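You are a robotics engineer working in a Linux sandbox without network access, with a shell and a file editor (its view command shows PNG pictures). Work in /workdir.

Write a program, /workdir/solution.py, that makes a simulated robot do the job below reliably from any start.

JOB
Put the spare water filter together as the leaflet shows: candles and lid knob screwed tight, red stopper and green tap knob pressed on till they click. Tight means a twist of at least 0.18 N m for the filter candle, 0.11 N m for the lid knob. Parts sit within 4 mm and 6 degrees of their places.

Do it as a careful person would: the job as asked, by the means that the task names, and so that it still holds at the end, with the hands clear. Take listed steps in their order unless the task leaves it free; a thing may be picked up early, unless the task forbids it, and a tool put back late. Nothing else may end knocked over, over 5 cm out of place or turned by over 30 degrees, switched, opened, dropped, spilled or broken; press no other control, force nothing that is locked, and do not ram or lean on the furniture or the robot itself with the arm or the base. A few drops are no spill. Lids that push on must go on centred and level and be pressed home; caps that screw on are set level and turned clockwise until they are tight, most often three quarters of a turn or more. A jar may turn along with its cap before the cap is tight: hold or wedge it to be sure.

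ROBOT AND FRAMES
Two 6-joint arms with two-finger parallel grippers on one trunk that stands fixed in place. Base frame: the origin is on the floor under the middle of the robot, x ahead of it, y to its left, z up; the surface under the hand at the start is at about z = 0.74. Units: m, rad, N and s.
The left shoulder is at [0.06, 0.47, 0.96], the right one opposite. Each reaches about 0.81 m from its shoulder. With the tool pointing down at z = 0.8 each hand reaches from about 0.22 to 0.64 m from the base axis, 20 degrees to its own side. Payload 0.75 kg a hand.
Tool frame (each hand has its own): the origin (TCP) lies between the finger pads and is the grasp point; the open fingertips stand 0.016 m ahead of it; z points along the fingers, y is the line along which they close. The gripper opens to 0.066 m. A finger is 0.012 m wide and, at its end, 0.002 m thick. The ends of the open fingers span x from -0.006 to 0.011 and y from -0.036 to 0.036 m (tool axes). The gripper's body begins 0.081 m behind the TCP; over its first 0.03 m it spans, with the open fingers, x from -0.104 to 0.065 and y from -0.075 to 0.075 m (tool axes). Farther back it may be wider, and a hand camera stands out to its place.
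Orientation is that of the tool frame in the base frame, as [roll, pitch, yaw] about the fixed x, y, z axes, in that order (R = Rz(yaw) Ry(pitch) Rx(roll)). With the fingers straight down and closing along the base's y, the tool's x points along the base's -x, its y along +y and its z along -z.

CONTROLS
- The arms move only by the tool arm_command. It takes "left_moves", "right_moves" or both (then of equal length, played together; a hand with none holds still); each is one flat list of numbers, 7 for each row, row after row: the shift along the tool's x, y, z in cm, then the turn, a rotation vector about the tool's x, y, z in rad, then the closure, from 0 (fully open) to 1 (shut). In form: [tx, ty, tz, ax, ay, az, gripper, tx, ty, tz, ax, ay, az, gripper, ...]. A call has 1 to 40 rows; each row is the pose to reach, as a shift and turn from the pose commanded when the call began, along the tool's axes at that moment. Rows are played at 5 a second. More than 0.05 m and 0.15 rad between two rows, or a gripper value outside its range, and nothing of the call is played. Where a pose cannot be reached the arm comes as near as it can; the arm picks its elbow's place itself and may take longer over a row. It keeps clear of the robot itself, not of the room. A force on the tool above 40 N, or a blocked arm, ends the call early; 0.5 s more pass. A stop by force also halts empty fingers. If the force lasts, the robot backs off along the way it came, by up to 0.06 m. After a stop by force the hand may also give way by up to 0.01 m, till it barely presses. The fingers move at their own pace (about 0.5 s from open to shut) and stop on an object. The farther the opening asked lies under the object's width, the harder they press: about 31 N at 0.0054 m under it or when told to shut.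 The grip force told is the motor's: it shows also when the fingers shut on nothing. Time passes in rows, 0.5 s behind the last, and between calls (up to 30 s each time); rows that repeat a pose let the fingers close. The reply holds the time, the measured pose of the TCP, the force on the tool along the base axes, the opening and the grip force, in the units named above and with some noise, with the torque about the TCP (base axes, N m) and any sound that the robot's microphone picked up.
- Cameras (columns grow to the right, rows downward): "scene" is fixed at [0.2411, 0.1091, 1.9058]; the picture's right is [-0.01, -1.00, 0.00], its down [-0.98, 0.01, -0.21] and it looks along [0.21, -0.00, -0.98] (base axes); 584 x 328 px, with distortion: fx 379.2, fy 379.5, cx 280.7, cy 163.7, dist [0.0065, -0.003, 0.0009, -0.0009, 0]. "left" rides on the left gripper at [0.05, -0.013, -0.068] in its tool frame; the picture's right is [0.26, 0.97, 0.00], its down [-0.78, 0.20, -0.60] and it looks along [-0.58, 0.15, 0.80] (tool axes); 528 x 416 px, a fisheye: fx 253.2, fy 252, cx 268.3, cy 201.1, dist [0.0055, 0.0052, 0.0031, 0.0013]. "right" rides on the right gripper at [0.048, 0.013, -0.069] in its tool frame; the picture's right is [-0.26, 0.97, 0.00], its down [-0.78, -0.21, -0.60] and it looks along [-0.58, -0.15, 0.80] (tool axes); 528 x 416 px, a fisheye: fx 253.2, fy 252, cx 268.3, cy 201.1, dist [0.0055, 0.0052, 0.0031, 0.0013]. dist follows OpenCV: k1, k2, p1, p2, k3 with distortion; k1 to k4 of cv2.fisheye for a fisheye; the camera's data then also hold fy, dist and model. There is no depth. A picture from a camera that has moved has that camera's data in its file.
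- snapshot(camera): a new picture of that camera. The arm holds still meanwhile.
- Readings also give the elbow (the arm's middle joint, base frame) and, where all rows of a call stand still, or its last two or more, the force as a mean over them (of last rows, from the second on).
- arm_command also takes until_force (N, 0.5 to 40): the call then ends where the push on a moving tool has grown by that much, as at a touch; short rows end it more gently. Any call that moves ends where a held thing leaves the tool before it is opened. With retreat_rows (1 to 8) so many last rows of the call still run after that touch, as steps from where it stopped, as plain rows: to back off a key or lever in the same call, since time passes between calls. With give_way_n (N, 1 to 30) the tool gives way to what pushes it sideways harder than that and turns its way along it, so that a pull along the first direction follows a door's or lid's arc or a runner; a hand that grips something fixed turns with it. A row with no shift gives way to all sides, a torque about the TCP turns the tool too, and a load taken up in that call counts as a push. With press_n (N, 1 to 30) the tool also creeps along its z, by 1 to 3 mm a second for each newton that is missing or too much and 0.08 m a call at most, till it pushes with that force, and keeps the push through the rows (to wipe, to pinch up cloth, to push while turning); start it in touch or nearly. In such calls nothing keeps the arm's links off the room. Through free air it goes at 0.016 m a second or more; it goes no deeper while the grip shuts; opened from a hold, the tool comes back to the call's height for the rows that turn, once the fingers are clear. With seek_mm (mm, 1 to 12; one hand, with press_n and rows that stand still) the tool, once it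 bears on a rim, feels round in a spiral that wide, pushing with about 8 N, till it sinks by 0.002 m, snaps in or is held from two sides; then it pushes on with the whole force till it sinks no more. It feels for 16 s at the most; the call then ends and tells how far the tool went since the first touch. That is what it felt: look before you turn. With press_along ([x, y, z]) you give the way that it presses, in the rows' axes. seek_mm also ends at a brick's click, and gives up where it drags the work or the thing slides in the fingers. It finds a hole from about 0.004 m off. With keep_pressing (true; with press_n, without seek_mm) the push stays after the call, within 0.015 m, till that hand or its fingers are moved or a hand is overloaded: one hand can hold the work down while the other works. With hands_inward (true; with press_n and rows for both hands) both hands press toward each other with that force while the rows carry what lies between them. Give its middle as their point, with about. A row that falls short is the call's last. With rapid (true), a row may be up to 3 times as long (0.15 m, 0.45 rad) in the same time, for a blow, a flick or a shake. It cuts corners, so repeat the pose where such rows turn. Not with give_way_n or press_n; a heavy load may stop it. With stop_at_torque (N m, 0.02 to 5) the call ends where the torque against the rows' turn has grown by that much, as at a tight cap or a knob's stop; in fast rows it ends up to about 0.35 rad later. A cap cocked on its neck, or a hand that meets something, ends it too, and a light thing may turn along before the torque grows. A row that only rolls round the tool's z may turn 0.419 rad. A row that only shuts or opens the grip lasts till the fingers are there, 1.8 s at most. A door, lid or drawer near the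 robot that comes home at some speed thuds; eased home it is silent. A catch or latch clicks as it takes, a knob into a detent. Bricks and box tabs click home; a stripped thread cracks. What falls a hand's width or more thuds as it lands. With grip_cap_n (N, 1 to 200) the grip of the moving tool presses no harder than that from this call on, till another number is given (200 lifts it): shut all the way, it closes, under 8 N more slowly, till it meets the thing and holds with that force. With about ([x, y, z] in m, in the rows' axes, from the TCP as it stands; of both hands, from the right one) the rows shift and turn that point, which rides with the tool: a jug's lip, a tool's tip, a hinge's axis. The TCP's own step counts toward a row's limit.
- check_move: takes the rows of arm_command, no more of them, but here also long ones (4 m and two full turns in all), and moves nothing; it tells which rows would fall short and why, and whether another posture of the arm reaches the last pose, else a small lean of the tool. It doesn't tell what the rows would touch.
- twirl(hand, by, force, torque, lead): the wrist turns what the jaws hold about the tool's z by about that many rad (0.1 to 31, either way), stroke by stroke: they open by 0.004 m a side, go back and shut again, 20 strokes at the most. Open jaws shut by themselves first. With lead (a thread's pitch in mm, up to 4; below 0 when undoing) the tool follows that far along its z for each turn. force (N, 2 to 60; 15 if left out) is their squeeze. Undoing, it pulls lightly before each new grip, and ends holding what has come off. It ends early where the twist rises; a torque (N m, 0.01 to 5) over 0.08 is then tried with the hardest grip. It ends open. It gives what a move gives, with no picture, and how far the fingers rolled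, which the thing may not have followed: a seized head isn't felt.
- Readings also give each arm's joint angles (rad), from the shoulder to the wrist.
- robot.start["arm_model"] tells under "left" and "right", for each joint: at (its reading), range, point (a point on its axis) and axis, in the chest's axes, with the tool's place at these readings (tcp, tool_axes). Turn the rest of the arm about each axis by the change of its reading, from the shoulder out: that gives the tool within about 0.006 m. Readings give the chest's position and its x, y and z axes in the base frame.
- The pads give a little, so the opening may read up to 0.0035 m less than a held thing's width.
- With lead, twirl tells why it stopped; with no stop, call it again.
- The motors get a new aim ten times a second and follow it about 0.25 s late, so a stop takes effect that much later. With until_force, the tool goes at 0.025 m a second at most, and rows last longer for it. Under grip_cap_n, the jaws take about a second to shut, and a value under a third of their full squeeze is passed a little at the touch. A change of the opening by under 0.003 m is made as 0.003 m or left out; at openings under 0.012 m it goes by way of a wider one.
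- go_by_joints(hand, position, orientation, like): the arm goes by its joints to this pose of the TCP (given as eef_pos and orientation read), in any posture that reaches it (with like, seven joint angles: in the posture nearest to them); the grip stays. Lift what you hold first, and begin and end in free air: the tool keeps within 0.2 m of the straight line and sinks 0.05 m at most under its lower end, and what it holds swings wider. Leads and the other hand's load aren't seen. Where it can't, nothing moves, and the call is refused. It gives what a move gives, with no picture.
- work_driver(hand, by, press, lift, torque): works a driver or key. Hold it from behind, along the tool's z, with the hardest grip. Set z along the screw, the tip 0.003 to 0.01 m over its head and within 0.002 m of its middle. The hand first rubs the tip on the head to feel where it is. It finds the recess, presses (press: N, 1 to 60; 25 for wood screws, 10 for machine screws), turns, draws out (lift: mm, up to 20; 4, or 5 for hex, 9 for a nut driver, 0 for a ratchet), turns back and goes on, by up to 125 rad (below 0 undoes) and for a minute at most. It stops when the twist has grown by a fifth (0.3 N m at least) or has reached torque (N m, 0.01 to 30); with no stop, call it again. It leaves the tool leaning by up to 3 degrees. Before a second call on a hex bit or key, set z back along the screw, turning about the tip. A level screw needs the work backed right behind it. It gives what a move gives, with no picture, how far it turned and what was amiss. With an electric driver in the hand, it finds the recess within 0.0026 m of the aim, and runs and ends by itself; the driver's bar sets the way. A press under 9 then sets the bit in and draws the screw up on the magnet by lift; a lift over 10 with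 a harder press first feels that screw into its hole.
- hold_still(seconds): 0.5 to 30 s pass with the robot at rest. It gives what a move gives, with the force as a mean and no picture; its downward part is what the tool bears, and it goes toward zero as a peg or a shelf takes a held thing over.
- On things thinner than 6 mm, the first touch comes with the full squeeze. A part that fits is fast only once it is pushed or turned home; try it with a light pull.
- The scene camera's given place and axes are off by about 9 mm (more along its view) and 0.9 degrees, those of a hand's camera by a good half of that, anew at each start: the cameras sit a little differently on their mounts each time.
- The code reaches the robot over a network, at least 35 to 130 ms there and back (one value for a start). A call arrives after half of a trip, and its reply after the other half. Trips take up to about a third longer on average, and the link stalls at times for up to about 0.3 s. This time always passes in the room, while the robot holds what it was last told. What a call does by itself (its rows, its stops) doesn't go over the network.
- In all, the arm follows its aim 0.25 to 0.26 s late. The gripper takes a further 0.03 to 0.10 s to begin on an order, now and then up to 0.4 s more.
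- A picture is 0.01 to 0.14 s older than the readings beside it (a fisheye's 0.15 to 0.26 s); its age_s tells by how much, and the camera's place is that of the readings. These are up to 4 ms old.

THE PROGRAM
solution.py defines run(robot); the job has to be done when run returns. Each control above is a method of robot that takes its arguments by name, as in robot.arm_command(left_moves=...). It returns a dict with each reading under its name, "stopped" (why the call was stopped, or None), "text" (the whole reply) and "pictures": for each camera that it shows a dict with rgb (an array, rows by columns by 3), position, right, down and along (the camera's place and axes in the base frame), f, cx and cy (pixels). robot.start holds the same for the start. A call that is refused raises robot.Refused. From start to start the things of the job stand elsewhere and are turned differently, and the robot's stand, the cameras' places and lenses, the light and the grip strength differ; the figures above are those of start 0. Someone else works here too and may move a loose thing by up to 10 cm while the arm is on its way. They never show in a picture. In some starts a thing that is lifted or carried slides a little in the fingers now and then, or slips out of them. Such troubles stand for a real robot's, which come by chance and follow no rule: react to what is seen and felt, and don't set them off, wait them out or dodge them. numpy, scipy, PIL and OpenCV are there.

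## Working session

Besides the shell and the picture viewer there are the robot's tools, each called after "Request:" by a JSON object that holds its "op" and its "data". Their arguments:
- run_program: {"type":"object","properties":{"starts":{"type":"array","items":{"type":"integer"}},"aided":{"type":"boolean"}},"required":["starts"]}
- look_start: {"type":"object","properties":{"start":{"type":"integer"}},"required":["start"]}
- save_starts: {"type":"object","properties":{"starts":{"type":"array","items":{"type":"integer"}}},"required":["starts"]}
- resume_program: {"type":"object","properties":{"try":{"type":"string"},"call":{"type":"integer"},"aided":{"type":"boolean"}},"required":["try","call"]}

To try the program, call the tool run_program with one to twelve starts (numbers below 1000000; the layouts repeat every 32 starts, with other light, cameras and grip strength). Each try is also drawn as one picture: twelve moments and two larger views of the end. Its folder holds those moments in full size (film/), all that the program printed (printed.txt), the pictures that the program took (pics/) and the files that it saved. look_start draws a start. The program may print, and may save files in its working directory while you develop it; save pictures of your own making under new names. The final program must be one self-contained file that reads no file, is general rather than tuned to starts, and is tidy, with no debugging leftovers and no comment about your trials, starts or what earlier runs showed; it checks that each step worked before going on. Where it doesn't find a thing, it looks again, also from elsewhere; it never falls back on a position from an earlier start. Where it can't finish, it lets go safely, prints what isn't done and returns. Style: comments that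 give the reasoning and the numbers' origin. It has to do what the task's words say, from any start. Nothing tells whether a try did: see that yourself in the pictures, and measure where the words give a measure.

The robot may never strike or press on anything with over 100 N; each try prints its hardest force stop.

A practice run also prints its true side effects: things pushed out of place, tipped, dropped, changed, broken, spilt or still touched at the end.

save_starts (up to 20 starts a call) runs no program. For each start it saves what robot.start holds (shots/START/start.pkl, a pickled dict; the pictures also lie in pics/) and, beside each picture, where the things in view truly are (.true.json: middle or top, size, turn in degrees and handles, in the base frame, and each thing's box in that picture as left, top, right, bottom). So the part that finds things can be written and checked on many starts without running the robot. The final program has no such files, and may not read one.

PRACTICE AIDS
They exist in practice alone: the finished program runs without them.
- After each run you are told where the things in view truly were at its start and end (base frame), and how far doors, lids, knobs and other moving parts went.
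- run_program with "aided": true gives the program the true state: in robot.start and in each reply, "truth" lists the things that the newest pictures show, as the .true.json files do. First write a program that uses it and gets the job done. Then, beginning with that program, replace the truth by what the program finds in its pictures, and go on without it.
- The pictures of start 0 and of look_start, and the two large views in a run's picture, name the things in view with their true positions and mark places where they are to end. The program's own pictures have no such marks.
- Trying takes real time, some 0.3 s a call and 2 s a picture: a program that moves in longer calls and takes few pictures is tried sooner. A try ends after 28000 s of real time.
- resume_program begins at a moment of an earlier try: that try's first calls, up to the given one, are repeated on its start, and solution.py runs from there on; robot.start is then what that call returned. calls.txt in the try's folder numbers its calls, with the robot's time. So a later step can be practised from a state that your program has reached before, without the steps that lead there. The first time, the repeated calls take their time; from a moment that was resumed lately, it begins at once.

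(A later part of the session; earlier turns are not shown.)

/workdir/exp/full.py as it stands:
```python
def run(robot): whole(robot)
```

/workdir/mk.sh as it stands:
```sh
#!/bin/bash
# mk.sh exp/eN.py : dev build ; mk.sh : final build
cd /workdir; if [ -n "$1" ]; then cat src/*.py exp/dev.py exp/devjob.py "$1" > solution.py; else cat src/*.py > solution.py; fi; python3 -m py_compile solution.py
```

```bash
cd /workdir && cat src/d_vision.py
```

```text
# ----------------------------------------------------------------------------
# Seeing. A thing is found by its colour, then its model's outline is fitted to the edges in the pictures.
# ----------------------------------------------------------------------------

def over(value, level, width):
    return np.clip(0.5 + 0.5 * (value - level) / width, 0, 1)


def every(*tests):
    return np.minimum.reduce(tests)


# Colours in u = log(red/green), v = log(blue/green) and l = mean log brightness, which shading leaves much alone.
# Each camera's cast is taken out by bringing the table's wood to WOOD.
WOOD = np.array([0.17, -0.31, 4.62])
COLOURS = {
    "sky": lambda u, v, l: every(over(v, 0.0, 0.06), over(-u, 0.08, 0.05), over(-v, -0.45, 0.08), over(l, 3.9, 0.2)),
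    "blue": lambda u, v, l: every(over(v, 0.25, 0.2), over(v - u, 0.6, 0.2)),
    "wood": lambda u, v, l: every(over(u - v, 0.36, 0.06), over(-u, -0.32, 0.05), over(l, 3.6, 0.2)),
    "cream": lambda u, v, l: every(over(v - u, -0.34, 0.07), over(u - v, 0.06, 0.07), over(l, 3.7, 0.2)),
    "white": lambda u, v, l: every(over(v - u, -0.25, 0.1), over(l, 4.1, 0.2), over(u, -0.12, 0.05)),
    "stone": lambda u, v, l: every(over(v - u, -0.25, 0.1), over(l, 3.7, 0.2), over(u, -0.16, 0.05)),
    "muted": lambda u, v, l: every(over(-v, -0.3, 0.08), over(-u, -0.4, 0.1)),
    "black": lambda u, v, l: every(COLOURS["muted"](u, v, l), over(-l, -4.15, 0.2), over(v, -0.26, 0.08)),
    "dark": lambda u, v, l: every(COLOURS["muted"](u, v, l), over(-l, -3.95, 0.2), over(u, -0.25, 0.06)),
    "grey": lambda u, v, l: every(over(u, -0.13, 0.05), COLOURS["finger"](u, v, l - 0.1)),
    "gloss": lambda u, v, l: np.maximum(COLOURS["dark"](u, v, l), COLOURS["grey"](u, v, l)),
    "hole": lambda u, v, l: every(over(-l, -4.2, 0.3), over(-v, -0.1, 0.1)),
    "finger": lambda u, v, l: every(over(-l, -4.6, 0.2), over(v, -0.16, 0.08), over(u, -0.2, 0.06),
                                    over(-v, -0.25, 0.08)),
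    "red": lambda u, v, l: over(u + v / 2, 0.38, 0.15),
    "brass": lambda u, v, l: over(-v, 0.3, 0.15),
    "green": lambda u, v, l: every(over(-u, 0.15, 0.2), over(-v, 0.2, 0.1)),
}


def sample(image, pixels):
    """An image's values at these pixels. Images are kept as bytes or words to save memory, and read as 0 to 1."""
    flat = np.ascontiguousarray(pixels.reshape(-1, pixels.shape[-2], 2), np.float32)
    values = cv2.remap(image, flat, None, cv2.INTER_LINEAR, borderMode=cv2.BORDER_REPLICATE)
    return values.reshape(pixels.shape[:-1] + image.shape[2:]) / np.float32(np.iinfo(image.dtype).max)


def log_colour(rgb):
    """The logarithm of colours from 0 to 1, in grey levels; the 6 levels added keep the grain in the dark down."""
    return np.log(255 * rgb + 6)


class View:
    """A hand camera's picture, with the posture in which it was taken."""

    def __init__(self, arm, picture):
        self.arm, self.lens, self.opening = arm, picture, arm.width
        u, _, vt = np.linalg.svd(np.stack([picture["right"], picture["down"], picture["along"]], 1))
        self.q = arm.ideal_ik(pose(picture["position"], u @ vt) @ inv(GIVEN_MOUNT[arm.side]))
        self.rgb = cv2.GaussianBlur(picture["rgb"] * np.uint16(257), (0, 0), 0.7)
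        self.likeness, self.nudge = {}, np.eye(4)
        self.mask_fingers()
        self.cast = arm.cast = self.find_cast()

    @property
    def camera(self):
        return self.nudge @ self.arm.fk(self.q) @ self.arm.mount

    def seen_from(self, thing):
        """A thing's pose in the camera's frame."""
        return inv(self.arm.mount if thing.arm is self.arm else self.camera) @ thing.T

    def tones(self, cast):
        red, green, blue = cv2.split(log_colour(self.rgb / np.float32(65535)))
        return [tone - np.float32(c) for tone, c in zip((red - green, blue - green, (red + green + blue) / 3), cast)]

    def find_cast(self):
        """How far the table's wood is from WOOD; a picture that shows little of it keeps the camera's last cast. In the
        first picture, the warmer half of the ground ahead of the robot is taken for wood."""
        cast = self.arm.cast
        if cast is None:
            ahead = CELLS[norm((CELLS[..., :2] - [0.46, 0]) / [0.16, 0.55]) < 1]
            pixels = self.project(apply(inv(self.camera), ahead))
            columns, rows = pixels[sample(self.usable, pixels) > 0.99].astype(int).T
            u, v, l = (tone[rows, columns] for tone in self.tones(WOOD))
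            cast = np.median(np.c_[u, v, l][u - v >= np.median(u - v)], 0)
        u, v, l = self.tones(cast)
        wood = (u - v > 0.35) & (l > 3.8) & (u > 0.05) & (u < 0.35)
        return cast + (np.median(np.c_[u[wood], v[wood], l[wood]], 0) - WOOD if wood.sum() > 15000 else 0)

    def like(self, colour):
        if colour not in self.likeness:
            self.likeness[colour] = (255 * COLOURS[colour](*self.tones(self.cast))).astype(np.uint8)
        return self.likeness[colour]

    def project(self, points):
        """Camera frame to pixels, by OpenCV's fisheye model."""
        lens, k = self.lens, self.lens["dist"]
        r = np.hypot(points[..., 0], points[..., 1]) + 1e-12
        t = np.minimum(np.arctan2(r, points[..., 2]), 1.5)
        s = t * t
        scale = t * (1 + s * (k[0] + s * (k[1] + s * (k[2] + s * k[3])))) / r
        return np.stack([lens["f"] * scale * points[..., 0] + lens["cx"],
                         lens["fy"] * scale * points[..., 1] + lens["cy"]], -1)

    def mask_fingers(self):
        """Masks: `fingers`, `lit` for the inside of the lens's circle, and `usable` for what is lit beside them."""
        mask = np.zeros(self.rgb.shape[:2], np.uint8)
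        corners = finger_corners(self.opening, 2)
        rings = np.stack([corners, (corners + np.roll(corners, -1, 2)) / 2], 3).reshape(2, -1, 8, 3)
        for finger in np.round(16 * self.project(apply(inv(self.arm.mount), rings))).astype(np.int32):
            for a, b in zip(finger, finger[1:]):
                for k in range(8):
                    cv2.fillConvexPoly(mask, cv2.convexHull(np.array([a[k], a[k - 1], b[k], b[k - 1]])), 255, 8, 4)
        self.lit = cv2.circle(0 * mask, (round(self.lens["cx"]), round(self.lens["cy"])), 267, 255, -1)
        self.lit[:4] = self.lit[-4:] = self.lit[:, :4] = self.lit[:, -4:] = 0
        self.fingers = mask
        self.usable = self.lit & ~cv2.dilate(mask, np.ones((7, 7), np.uint8))

    def open_ground(self, world):
        """`usable` without what the tall things cover."""
        mask = self.usable.copy()
        for thing in world:
            if thing.kind in (CROCK, CHAMBER) and thing.arm is None:
                points = apply(self.seen_from(thing), thing.kind.solids[0].skin(15 * MM))
                if points[:, 2].min() > 0:
                    cv2.fillConvexPoly(mask, cv2.convexHull(self.project(points).astype(np.int32)), 0)
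        return mask

    def outline(self, thing, others):
        """The visible stretches of a thing's marks, and of the parts that are fast on it: (colour, points, outward
        directions) in the camera's frame."""
        T = self.seen_from(thing)
        middle = apply(T, thing.kind.middle)
        size = np.arcsin(min(1, thing.kind.reach / norm(middle)))
        if angle_between(middle, UP) > 1.05 + size:
            return []
        covers = [(inv(T), thing.kind)]
        for other in others:
            if other is not thing and other.arm in (None, self.arm):
                U = self.seen_from(other)
                there = apply(U, other.kind.middle)
                if (norm(there) - other.kind.reach < norm(middle) + thing.kind.reach
                        and angle_between(there, middle) < size + np.arcsin(min(1, other.kind.reach / norm(there)))):
                    covers.append((inv(U), other.kind))
        parts = [other for other in others if other.fast and other.carrier is thing]
        stretches = [stretch for part in parts for stretch in self.outline(part, others)]
        for mark in thing.shown:
            points, outward = mark.outline(inv(T)[:3, 3], max(1.5 * MM, 0.018 * norm(middle)))
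            points, outward = apply(T, points), outward @ T[:3, :3].T
            clear = points + 0.8 * MM * (outward - unit(points))
            seen = np.ones(len(points), bool)
            for back, kind in covers:
                for solid in kind.solids:
                    seen[seen] = ~solid.hides(apply(back, clear[seen]), back[:3, 3])
            if seen.sum() > 2:
                stretches.append((mark.colour, points[seen], outward[seen]))
        return stretches

    def finger_outline(self):
        """The same for the fingers' own edges, which show where the camera sits on the hand."""
        corners = apply(inv(self.arm.mount), finger_corners(self.opening, 4)[:, :21])
        points = ((corners[:, 1:] + corners[:, :-1]) / 2).reshape(-1, 3)
        normal = unit(np.cross(np.diff(corners, axis=1).reshape(-1, 3), points))
        ahead, behind = (sample(self.fingers, self.project(points + s * normal * norm(points)[:, None]))
                         for s in (0.01, -0.01))
        rim = abs(ahead - behind) > 0.9
        return [("finger", points[rim], (normal * np.sign(behind - ahead)[:, None])[rim])]

    def edges(self, colour, points, outward, reach):
        """Search across the outline, `reach` pixels either way, for where the colour ends.

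        Returns how far out (pixels) the edge lies, how a point's shift changes that, and which points are in sight and
        which of those have an edge."""
        pixels = self.project(points)
        slopes = np.stack([(self.project(points + 1e-6 * e) - pixels) / 1e-6 for e in np.eye(3)], 2)
        along = np.einsum("nij,nj->ni", slopes, np.cross(unit(points), outward))
        normal = unit(along[:, ::-1] * [1, -1])
        normal *= np.sign(np.einsum("ni,nij,nj->n", normal, slopes, outward))[:, None]
        steps = np.arange(-reach - 4, reach + 4.01, 0.5)
        line = pixels[:, None] + steps[:, None] * normal[:, None]
        total = np.cumsum(np.c_[np.zeros(len(line)), sample(self.like(colour), line)], 1)
        j = np.arange(8, len(steps) - 8)
        drop = (total[:, j] - total[:, j - 6] - total[:, j + 7] + total[:, j + 1]) / 6
        if reach < 6:
            # Stains, shade and odd backgrounds defeat the colour test, so close by any sharp change counts for half.
            log = log_colour(sample(self.rgb, line))
            drop = np.maximum(drop, 0) + 0.5 * np.minimum(norm(log[:, j - 3] - log[:, j + 3]) / 0.5, 1)
        best = np.argmax(drop * (1 - 0.3 * (steps[j] / reach) ** 2), 1)
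        rows = np.arange(len(line))
        # The colour test says which edge it is; the steepest change of the raw colour says where exactly.
        profile = sample(self.rgb, line[rows[:, None], j[best][:, None] + np.arange(-8, 9)])
        shade = np.einsum("nkc,nc->nk", profile, profile[:, 2:5].mean(1) - profile[:, 12:15].mean(1))
        slope = np.maximum(shade[:, 2:-4] - shade[:, 4:-2], 0)
        slope = np.maximum(slope - 0.5 * slope.max(1, keepdims=True), 0)
        offset = steps[j[best]] + 0.5 * (slope @ np.arange(-5, 6)) / (slope.sum(1) + 1e-11)
        usable = self.lit if colour == "finger" else self.usable
        in_sight = sample(usable, pixels) > 0.99
        found = in_sight & (drop[rows, best] > 0.4) & (sample(usable, pixels + offset[:, None] * normal) > 0.99)
        return offset, np.einsum("ni,nij->nj", normal, slopes), in_sight, found

    def equations(self, stretches, reach):
        """Weighted normal equations for a small motion (in the camera's frame) that takes an outline to its edges."""
        H, g, counts = np.zeros((6, 6)), np.zeros(6), np.zeros(2)
        for colour, points, outward in stretches:
            offset, slope, in_sight, found = self.edges(colour, points, outward, reach)
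            J = np.c_[slope, np.cross(points, slope)]
            # Neighbouring edge points err alike (facets, shading), so each counts as good to 1.2 pixels only.
            scale = max(0.8, reach / 4)
            weight = found / (1 + (offset / scale) ** 2) / (1.5 * scale) ** 2
            H += J.T @ (J * weight[:, None])
            g += J.T @ (weight * offset)
            counts += in_sight.sum(), (found & (abs(offset) < 2)).sum()
        return H, g, counts


def carry(T):
    """The 6x6 matrix that takes a small motion from the frame T into the frame in which T is given."""
    R, p = T[:3, :3], T[:3, 3]
    return np.block([[R, np.cross(p, R.T).T], [np.zeros((3, 3)), R]])


# How far things may lie from where they are expected (standard deviations of shift and turn).
ON_TABLE = np.array([0.03, 0.03, 0.3 * MM, 0.002, 0.002, 0.5])
# How far an arm's joint offsets, base and camera mount lie from the ideal (the task's figures for readings and
# cameras), and how far a single posture lies from what these explain.
ARM_SPREAD = np.r_[0.015, 0.015, 0.015, 0.05, 0.05, 0.05, millimetres(9, 3, 3), [0.005] * 3, millimetres(3, 3, 5.5),
                   [0.006] * 3]
POSTURE_SPREAD = np.r_[[0.3 * MM] * 3, [0.0012] * 3]


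def adjust(views, spreads, world, reaches, arms=()):
    """Least squares for the poses of the things in `spreads`, and for the calibration of `arms`, over all views.

    `spreads` maps each thing to its freedom: along and about the axes of the base frame (of the tool, if it is held),
    at its middle. Returns for each thing how many outline points are in sight and how many of them lie on an edge."""
    things = list(spreads)
    prior = np.concatenate([spreads[t] for t in things] + [POSTURE_SPREAD] * len(views) + [ARM_SPREAD] * len(arms))
    slot = {item: slice(6 * k, 6 * k + 6) for k, item in enumerate(things + list(views))}
    slot.update({arm: slice(6 * len(slot) + 18 * k, 6 * len(slot) + 18 * k + 18) for k, arm in enumerate(arms)})
    x = np.zeros(len(prior))
    for arm in arms:
        x[slot[arm]] = np.r_[arm.offsets, untwist(shift(*-arm.shoulder) @ arm.base @ shift(*arm.shoulder)),
                             untwist(inv(GIVEN_MOUNT[arm.side]) @ arm.mount)]
    first = {thing: (thing.T, shift(*thing.middle)) for thing in things}
    for view in views:
        view.nudge = np.eye(4)
    for reach in reaches:
        H, g = np.diag(prior ** -2.0), -x / prior**2
        counts = {thing: np.zeros(2) for thing in things}
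        for view in views:
            arm, camera = view.arm, view.camera
            # How the parameters move what the camera sees: by its mount (all), and by the arm (what isn't in the hand).
            by_mount, by_arm = np.zeros((2, 6, len(x)))
            by_arm[:, slot[view]] = -carry(inv(camera) @ shift(*camera[:3, 3]))
            if arm in arms:
                joints = zip(arm.chain(view.q + arm.offsets), (5, 4, 4, 5, 4, 5),  # 4: turn about y, 5: about z
                             (arm.sign, 1, 1, arm.sign, 1, arm.sign))
                turns = np.array([sign * carry(inv(camera) @ arm.base @ T)[:, axis] for T, axis, sign in joints]).T
                by_arm[:, slot[arm]][:, :12] = -np.c_[turns, carry(inv(camera) @ shift(*arm.shoulder))]
                by_mount[:, slot[arm]][:, 12:] = -np.eye(6)
                h, b, _ = view.equations(view.finger_outline(), reach)
                share = 2 / len(views)  # the fingers look the same in every view
                H += share * by_mount.T @ h @ by_mount
                g += share * by_mount.T @ b
            for thing in things:
                h, b, count = view.equations(view.outline(thing, world), reach)
                if count[0]:
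                    A = by_mount + (by_arm if thing.arm is None else 0)
                    A[:, slot[thing]] = carry(inv(camera if thing.arm is None else arm.mount) @ shift(*thing.middle))
                    H += A.T @ h @ A
                    g += A.T @ b
                    counts[thing] += count
        x += np.linalg.solve(H, g)
        for thing, (T, centre) in first.items():
            thing.T = centre @ twist(x[slot[thing]]) @ inv(centre) @ T
        for arm in arms:
            values = x[slot[arm]]
            arm.offsets = values[:6].copy()
            arm.base = shift(*arm.shoulder) @ twist(values[6:12]) @ shift(*-arm.shoulder)
            arm.mount = GIVEN_MOUNT[arm.side] @ twist(values[12:])
        for view in views:
            centre = shift(*(view.arm.fk(view.q) @ view.arm.mount)[:3, 3])
            view.nudge = centre @ twist(x[slot[view]]) @ inv(centre)
            if arms:
                view.mask_fingers()
    return counts


def match(views, thing, world, span=0.0, step=MM):
    """Shift a thing over the table to where its colour best fills its outline and ends there. Returns that score, which
    is about 0.7 for a thing in plain sight and 0 for none."""
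    line = np.arange(-round(span / step), round(span / step) + 1) * step
    shifts = np.stack(np.meshgrid(line, line, [0]), -1).reshape(-1, 3)
    total, weight = np.zeros((2, len(shifts)))
    for view in views:
        moves = shifts @ view.camera[:3, :3]
        for colour, points, outward in view.outline(thing, world):
            # Samples on both sides of the outline, out to a step or to 3 pixels.
            depth = np.array([-1, -0.5, 0.5, 1])[:, None, None] * max(step, 0.012 * norm(points[0]))
            pixels = view.project(points + depth * outward + moves[:, None, None])
            like, usable = sample(view.like(colour), pixels), sample(view.usable, pixels).min(1)
            inside, outside = like[:, :2].mean(1), like[:, 2:].mean(1)
            total += (usable * (inside - np.minimum(outside, inside + 0.3))).sum(1)
            weight += usable.sum(1)
    scores = total / (weight + 10 + 0.1 * weight.max())
    thing.T, thing.in_sight = shift(*shifts[scores.argmax()]) @ thing.T, weight[scores.argmax()]
    return scores.max()


def support(views, thing, world):
    """The share of a thing's visible outline that lies on edges: 0.6 to 1 in the right pose even in deep shade, and
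    about 0.3 when 4 mm off."""
    in_sight, on_edge = sum((view.equations(view.outline(thing, world), 3)[2] for view in views), np.zeros(2))
    return on_edge / max(in_sight, 1)


SEEN = 0.18  # the least evidence that shows a thing to be there


def evidence(views, thing, world):
    """How surely the views show a thing where it is believed to be: mostly by colour, but in shade by its edges too."""
    return match(views, thing, world) + 0.3 * (support(views, thing, world) - 0.5)


def on_its_head(view, thing):
    """Whether the hole in the foot of a standing thing shows at its top."""
    circles = np.array([circle(24) * share * thing.kind.bore + thing.kind.height * UP for share in (0.5, 1.8)])
    hole, beside = log_colour(sample(view.rgb, view.project(apply(view.seen_from(thing), circles)))).mean((1, 2))
    return beside - hole > 0.3


def find_turn(views, thing, world):
    """Turn a round thing till its keys lie on their colour. A white tap over a grey floor shows little by colour, so
    the present turn is tried too, and the turn is kept that puts most of the keys' outline on edges."""
    kind, scores, tries = thing.kind, [], []
    turns, thing.marks = thing.T @ spin("z", np.arange(0, 360, 6) * DEG), kind.keys
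    for thing.T in turns:
        scores.append(match(views, thing, world, step=2.5 * MM) * thing.in_sight)
    summits = [k for k in np.argsort(scores)[::-1] if scores[k] >= max(scores[k - 1], scores[(k + 1) % len(scores)])]
    for thing.T in turns[summits[:3] + [0]]:
        thing.marks = kind.marks + kind.keys
        adjust(views, {thing: ON_TABLE}, world, (8, 5, 3, 2))
        thing.marks = kind.keys
        in_sight, on_edge = sum(view.equations(view.outline(thing, world), 2)[2] for view in views)
        tries.append((on_edge + (match(views, thing, world) - 0.5) * in_sight, thing.T))
    thing.T, thing.marks = max(tries, key=lambda pair: pair[0])[1], kind.marks + kind.keys


# The ground within the arms' reach, at the table's height, in cells of 4 mm.
CELL = 4 * MM
CELLS = shift(np.arange(0.1, 0.95, CELL)[:, None], np.arange(-0.8, 0.8, CELL), TABLE)[..., :3, 3].copy()


def footprint(points):
    """The cells under the hull of these points."""
    cells = np.round((points[:, :2] - CELLS[0, 0, :2]) / CELL)[:, ::-1].astype(np.int32)
    return cv2.fillConvexPoly(np.zeros(CELLS.shape[:2], np.uint8), cv2.convexHull(cells), 1)


def cell_of(place):
    index = np.round((place[..., :2] - CELLS[0, 0, :2]) / CELL).astype(int)
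    return tuple(np.moveaxis(np.clip(index, 0, np.array(CELLS.shape[:2]) - 1), -1, 0))


def floors(things):
    """For each cell, the place where a small thing that is dropped there comes down."""
    ground = CELLS.copy()
    for thing in things:
        if thing.kind.floor and not thing.lies:
            cells = footprint(apply(thing.T, thing.kind.solids[0].skin(15 * MM)))
            ground[..., 2] = np.maximum(ground[..., 2], cells * (thing.T[2, 3] + thing.kind.floor))
    return ground


def colour_map(views, colour, height, world=(), ground=CELLS):
    """For each cell, how much of the colour the views show at that height over the ground; near views count more."""
    total, weight = np.zeros((2,) + CELLS.shape[:2], np.float32)
    for view in views:
        points = apply(inv(view.camera), ground + height * UP)
        pixels = view.project(points)
        raised = ground[..., 2] > TABLE
        in_sight = np.where(raised, sample(view.usable, pixels), sample(view.open_ground(world), pixels))
        w = in_sight * (0.25 / norm(points)) ** 2
        total += w * sample(view.like(colour), pixels)
        weight += w
    return total / (weight + 0.1)


def table_top(views):
    """For each cell, how far it lies inside the table's edge: that of the hull of the largest stretch of wood."""
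    wood = cv2.morphologyEx((colour_map(views, "wood", 0) > 0.5).astype(np.uint8), cv2.MORPH_OPEN, np.ones((3, 3)))
    outlines = cv2.findContours(wood, cv2.RETR_EXTERNAL, cv2.CHAIN_APPROX_SIMPLE)[0]
    if not outlines:
        raise Trouble("the table is not to be seen")
    top = cv2.fillConvexPoly(0 * wood, cv2.convexHull(max(outlines, key=cv2.contourArea)), 1)
    return CELL * cv2.distanceTransform(np.pad(top, 1), cv2.DIST_L2, 5)[1:-1, 1:-1]


def blobs(values, radius):
    """A map that is high where a patch about that wide stands out from its surroundings."""
    size = radius / CELL
    return cv2.GaussianBlur(values, (0, 0), size / 2) - 0.7 * cv2.GaussianBlur(values, (0, 0), 2 * size)


def peaks(values, apart, count):
    """The cells with the highest values, at least `apart` from each other."""
    values, found = values.copy(), []
    while len(found) < count and values.max() > 0.03:
        found.append(np.unravel_index(values.argmax(), values.shape))
        values[norm(CELLS - CELLS[found[-1]]) < apart] = 0
    return found


def nearest(views, place, count=8):
    """The views that have a place in sight from closest by."""
    def distance(view):
        point = apply(inv(view.camera), place)
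        return norm(point) * (3 - 2 * sample(view.usable, view.project(point[None]))[0])
    return sorted(views, key=distance)[:count]


def search(views, kind, world, allowed, fit=True, fallen=False):
    """The likeliest places on the allowed cells for a thing of this kind, as (score, thing), the best first. One that
    has fallen may also lie on its side, or on top of another."""
    found, standing = [], [other for other in world if other.arm is None]
    ground = floors(standing) if fallen and not kind.big else CELLS
    for rest in kind.rests[:1 + fallen]:
        middle = apply(rest, kind.middle * UP)
        height, radius = (kind.height, 6 * MM) if kind is HOLDER else (middle[2], min(kind.radius, 0.1))
        colours = colour_map(views, Thing(kind, rest).shown[0].colour, height, world, ground)
        values = blobs(colours, radius) * allowed * (gaps(ground + max(height, 8 * MM) * UP, standing) > MM)
        yaws = np.arange(0, 360, 15 if fallen else 30) * DEG if rest[2, 2] < 0.9 else [0]
        if kind is LEAFLET:
            yaws = np.arange(-130, -49, 10) * DEG
        if kind is HOLDER:
            values, turned = holes_in_line(values)
        for cell in peaks(values, 1.5 * radius, 5):
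            if kind is HOLDER:
                yaws = turned[cell] + np.array([0, np.pi])
            close = nearest(views, ground[cell])
            tries = [Thing(kind, shift(*ground[cell]) @ spin("z", yaw) @ shift(*-middle[:2]) @ rest) for yaw in yaws]
            scores = [match(close, thing, world, radius, radius / 5) for thing in tries]
            for k in np.argsort(scores)[::-1][:3]:
                if fit:
                    adjust(close, {tries[k]: ON_TABLE}, world, (12, 12, 6, 3) if kind.big else (5, 4, 3))
                    scores[k] = evidence(close, tries[k], world)
                # What would cut into a known thing is likely just an edge or the shadow of that thing.
                cuts = fit and gaps(apply(tries[k].T, kind.skin), standing).min() < (-8 if fallen else -1.4) * MM
                found.append((scores[k] / (1 + cuts), tries[k]))
    return sorted(found, key=lambda pair: -pair[0])


def holes_in_line(values):
    """From a map of dark spots: for each cell, how well it is the middle one of the holder's three, and along what."""
    values = np.maximum(values, 0)
    wide = cv2.dilate(values, np.ones((3, 3)))
    yaws = np.arange(0, 180, 3) * DEG
    steps = np.round(np.c_[np.cos(yaws), np.sin(yaws)] * HOLDER_HOLES[2][0, 3] / CELL).astype(int)
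    fits = np.array([np.cbrt(values * np.roll(wide, step, (0, 1)) * np.roll(wide, -step, (0, 1))) for step in steps])
    return fits.max(0), yaws[fits.argmax(0)]


def share_out(views, kinds, world, allowed, fit=True):
    """Find one thing for each entry of `kinds` and add it to the world. Where kinds look alike, the places are dealt
    out among them so that they fit best as a whole. Returns the kinds that were not found."""
    found = [pair for kind in dict.fromkeys(kinds) for pair in search(views, kind, world, allowed, fit)]
    places = {}  # under a place's best candidate, the best of each kind there
    for score, thing in sorted(found, key=lambda pair: -pair[0]):
        if score > (SEEN if fit else 0.15) and not any(overlap(thing, other) for other in world):
            first = next((other for other in places if overlap(thing, other)), thing)
            places.setdefault(first, {}).setdefault(thing.kind, (score, thing))
    offers = [[place.get(kind, (0, None)) for place in places.values()] for kind in kinds]
    missing = list(kinds)
    for row, column in zip(*linear_sum_assignment([[score for score, _ in row] for row in offers], maximize=True)):
        if offers[row][column][1]:
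            world.append(offers[row][column][1])
            missing.remove(kinds[row])
    return missing


def overlap(thing, other):
    """Whether two things that look alike are so close that they can only be one and the same."""
    groups = {SEAL, LID_KNOB}, {CANDLE, CARTRIDGE}, {COLLAR, LID, CHAMBER}
    alike = any({thing.kind, other.kind} <= group for group in groups)
    return alike and other.arm is None and norm(thing.middle - other.middle) < thing.kind.radius + 5 * MM


def first_sight(views, arms):
    """Calibrate the arms and find all things in the survey's views. Returns the things, the kinds that are missing,
    and the table's map."""
    world, missing = [], []
    # The three big blue parts are plain to see even through uncalibrated arms, so they come first.
    table = table_top(views)
    for kinds in ([COLLAR, LID], [CHAMBER]):
        missing += share_out(views, kinds, world, table > 10 * MM, fit=False)
        adjust(views, dict.fromkeys(world, ON_TABLE), world, (30, 30, 20, 20, 12, 8, 5, 3), arms)
    table = table_top(views)
    missing += share_out(views, [CROCK, LEAFLET], world, table > 10 * MM)
    for crock in [thing for thing in world if thing.kind is CROCK]:
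        find_turn(nearest(views, crock.middle), crock, world)
    for kinds in ([CANDLE, CANDLE, CARTRIDGE, TAP_KNOB, STOPPER], [SEAL, SEAL, LID_KNOB], [HOLDER]):
        missing += share_out(views, kinds, world, table > 10 * MM)
    adjust(views, {thing: ON_TABLE for thing in world if thing.kind is not LEAFLET}, world, (4, 3, 2), arms)
    return world, missing, table
```

```bash
cd /workdir && cp -r src src_v9 && ./mk.sh exp/full.py && cat exp/devjob.py | head -120
```

```text
# ---- dev wrapper: logging and checkpoints
import os, time, traceback
KINDS = {k.name: k for k in (CROCK, CHAMBER, LID, COLLAR, CARTRIDGE, SEAL, TAP_KNOB, LID_KNOB, STOPPER, CANDLE, HOLDER, LEAFLET)}
ALL_HOLDS = [h for k in HOLDS for h in [HOLDS[k]] + PINCHES.get(k, [])]
def state_of(job):
    W = job.world
    return dict(arms=[{k: v for k, v in a.__dict__.items() if k not in ('link', 'held')} for a in job.arms], calls=CALLS[0],
                things=[(t.name, {k: v for k, v in t.__dict__.items() if k not in ('kind', 'arm', 'marks', 'carrier', 'hold', 'bound_for')}, t.arm and t.arm.side, len(t.marks) > len(t.kind.marks),
                         t.carrier and W.index(t.carrier), t.hold and ALL_HOLDS.index(t.hold)) for t in W],
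                rest={k: v for k, v in job.__dict__.items() if k in ('table', 'site')})
def restore(job, s):
    for a, d in zip(job.arms, s['arms']): a.__dict__.update(d); a.held = None; a.aim = a.aim - a.__dict__.pop('sag', 0)
    job.world = []; job.__dict__.update(s['rest'])
    for n, d, side, keyed, carrier, hold in s['things']:
        t = Thing(KINDS[n], np.eye(4)); t.__dict__.update(d); job.world.append(t); t.hold = None if hold is None else ALL_HOLDS[hold]
        if keyed: t.marks = t.kind.marks + t.kind.keys
        if side: t.arm = [a for a in job.arms if a.side == side][0]; t.arm.held = t
    for t, e in zip(job.world, s['things']): t.carrier = None if e[4] is None else job.world[e[4]]
# ---- end of shared part
LOG = open('log.txt', 'w'); CALLS = [0]; T0 = time.time(); SPENT = [0.0]
def log(*a): print(f'[{CALLS[0]}]', *a, file=LOG, flush=True)
def print_(*a): log('MISHAP', *a)
_print = print
def print(*a, **k): (_print if k else print_)(*a, **k)
_call = Link.call; LAST = {}
def call(self, control, **k):
    if time.time() - T0 > LIMIT[0]: raise RuntimeError('dev time limit')
    t = time.time(); r = _call(self, control, **k); CALLS[0] += 1; SPENT[0] += time.time() - t
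    if r.get('stopped') or control == 'arm_command' and re.sub('stops so far[^|]*', '', extra(r)): log('   >>', control, {a: b for a, b in k.items() if 'moves' not in a}, re.sub('; the commanded pose.*|the force on the tool changed by as much as was asked', '', extra(r)))
    if 'truth' in r:
        now = {}
        for e in r['truth']: now.setdefault(e['name'], []).append(np.array(e['centre']))
        hands = np.array([r.get(s + '_eef_pos', self.reply[s + '_eef_pos']) for s in ('left', 'right')])
        for n, ps in now.items():
            if n in LAST and len(LAST[n]) == len(ps):
                for p in ps:
                    o = min(LAST[n], key=lambda o: norm(o - p))
                    if norm(o - p) > 0.008 and norm(hands - p).min() > 0.13 and LAST.get('#' + n) == CALLS[0] - 1: log('   MOVED', n, o, p, 'hands', norm(hands - p).round(2))
            LAST[n] = ps; LAST['#' + n] = CALLS[0]
    job = JOB[0]
    for arm in job.arms if job and 'truth' in r and 'left_eef_pos' in r else ():
        t = arm.held; ts = truth_of(t.kind, r['truth']) if t else []
        if ts:
            e = min(ts, key=lambda e: norm(arm.tool[:3, 3] - e['centre'])); p = apply(inv(arm.tool), e['centre'] + GAUGE); o = HELD.get(arm.side)
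            if False and o and o[0] is t and norm(o[1] - p) > 3 * MM and arm.closure > 1 - t.hold.width / FULL_OPENING and 'stop_at_torque' not in k: log('   SLID', t.name, ((p - o[1]) / MM).round(1), 'tilt', o[2], e['tilt'], f'w {arm.width / MM:.1f} z {arm.tool[2, 3]:.3f} F {arm.load:.0f}', control, len(k.get(arm.side + '_moves', [])) // 7)
            HELD[arm.side] = (t, p, e['tilt'])
        elif not t: HELD[arm.side] = None
    return r
LIMIT = [5400]; JOB = [None]; HELD = {}; GAUGE = np.zeros(3)
Link.call = call
def gauge(job):
    tt = job.link.reply.get('truth', [])
    d = [t.middle - min((e['centre'] for e in truth_of(t.kind, tt)), key=lambda c: norm(t.middle - c)) for t in job.world if t.kind not in (CROCK, LEAFLET) and truth_of(t.kind, tt)]
    if d and not GAUGE.any(): GAUGE[:2] = np.median(d, 0)[:2]; log('GAUGE', GAUGE)
def checkpoint(job, name):
    gauge(job)
    pickle.dump(state_of(job), open(f'ck_{name}.pkl', 'wb')); log('CHECKPOINT', name, f't={job.link.reply["time"]:.0f} real={time.time() - T0:.0f} in calls={SPENT[0]:.0f} cpu={time.process_time():.0f} mem={__import__("resource").getrusage(0).ru_maxrss // 1024}')
def resume(job, path):
    s = pickle.load(open('/workdir/runs/' + path, 'rb')); restore(job, s); CALLS[0] = s['calls']
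def where(job, thing):
    T = thing.T if thing.arm is None else thing.arm.tool @ thing.T
    T = shift(*-GAUGE) @ T
    return miss(thing, job.link.reply['truth'], T) if 'truth' in job.link.reply else thing.name
_look = Hands.look
def look(self, arm):
    v = _look(self, arm)
    pickle.dump((arm.side, v.lens, arm.width, state_of(self), self.link.reply.get('truth')), open(f'view_{CALLS[0]:04d}.pkl', 'wb')); v.n = CALLS[0]
    return v
Hands.look = look
_sighted = Hands.sighted
def sighted(self, thing, views, *a, **k):
    before = thing.T; r = _sighted(self, thing, views, *a, **k); d = inv(before) @ thing.T
    log(f'  saw {"held " if thing.arm else ""}{where(self, thing)} score {evidence(views, thing, self.world):.2f} n {thing.in_sight:.0f} moved {norm(thing.middle - apply(before, thing.kind.middle)) / MM:.1f}/{norm(untwist(d)[3:]) / DEG:.1f}')
    return r
Hands.sighted = sighted
def traced(name, show=lambda self, r, *a, **k: ''):
    f = getattr(Job, name)
    def g(self, *a, **k):
        r = f(self, *a, **k); log(f' {name} {show(self, r, *a, **k)}'); return r
    setattr(Job, name, g)
def rel(job, thing, carrier):
    """true place of thing's middle in the carrier's true frame, mm"""
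    if 'truth' not in job.link.reply: return ''
    tt = job.link.reply['truth']; T = thing.T if thing.arm is None else thing.arm.tool @ thing.T; m = apply(T, thing.kind.middle)
    a = truth_of(thing.kind, tt); c = truth_of(carrier.kind, tt)
    if not a or not c: return 'no truth'
    a = min(a, key=lambda t: norm(m - t['centre'])); C = from_truth(c[0]).T
    return f"{thing.name} in {carrier.name}: {' '.join('%.1f' % v for v in apply(inv(C), a['centre']) / MM)} tilt {a['tilt']} yaw {a['yaw']:.0f}/{c[0]['yaw']:.0f}"
def stack(job):
    tt = job.link.reply.get('truth', []); c = truth_of(CROCK, tt)
    if not c: return 'no crock in truth'
    C = from_truth(c[0]).T; C[2, 3] = TABLE
    return f"STACK {(C[:2, 3] / MM).round(0)} {c[0]['yaw']} t{c[0]['tilt']} " + ' '.join(f"| {t['name'].split()[-1]} {' '.join('%.0f' % v for v in apply(inv(C), t['centre']) / MM)}" + (f" y{wrap((t['yaw'] - c[0]['yaw']) * DEG) / DEG:.0f}" if 'chamber' in t['name'] else '') + (f" t{t['tilt']}" if t['tilt'] else '')
        for t in tt if t['name'] in NAMES and t is not c[0] and norm((t['centre'] - C[:3, 3])[:2]) < 0.125 and t['centre'][2] > 0.775)
traced('next_move', lambda s, m, *a, **k: f'{m.thing.name} {m.arm.side} {"" if m.hold is HOLDS[m.thing.kind] else "pinch "}lean {lean_of(m.tool) / DEG:.0f} cost {m.cost:.1f} from {m.thing.middle[:2].round(3)} -> {m.target.carrier and m.target.carrier.name} {m.target.T[:3, 3].round(3)}')
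traced('grasp', lambda s, r, m: f'{m.thing.name} width {m.arm.width / MM:.1f} tool miss {((m.arm.tool[:3, 3] - m.tool[:3, 3]) / MM).round(1)}')
SEAT = [None]
_hover = Job.hover
def hover(self, arm, seat, depth):
    SEAT[0] = seat; return _hover(self, arm, seat, depth)
Job.hover = hover
traced('lower', lambda s, r, arm, *a, **k: f'{r / MM:.1f} F {arm.load:.0f}' + (f' held {where(s, arm.held)} | {rel(s, arm.held, SEAT[0].carrier) if SEAT[0] and SEAT[0].carrier else ""}' if arm.held else ''))
_close_on = Job.close_on
def close_on(self, arm, thing, hold):
    a = arm.tool[:3, 3]
    try: _close_on(self, arm, thing, hold)
    finally: log(f' close {thing.name} w {arm.width / MM:.1f} relax moved {((a - RELAX[0]) / MM).round(1)} close moved {((arm.tool[:3, 3] - a) / MM).round(1)} F {arm.load:.0f}')
Job.close_on = close_on
_relax = Arm.relax; RELAX = [0]
def relax(self): RELAX[0] = self.tool[:3, 3]; _relax(self)
Arm.relax = relax
_slide = Job.look_for_slide
def slide(self, arm):
    b = arm.held.T; v = _slide(self, arm)
    if abs(b - arm.held.T).max() > 1e-6: log('  slide accepted', where(self, arm.held))
    return v
Job.look_for_slide = slide
_let_go = Job.let_go
```

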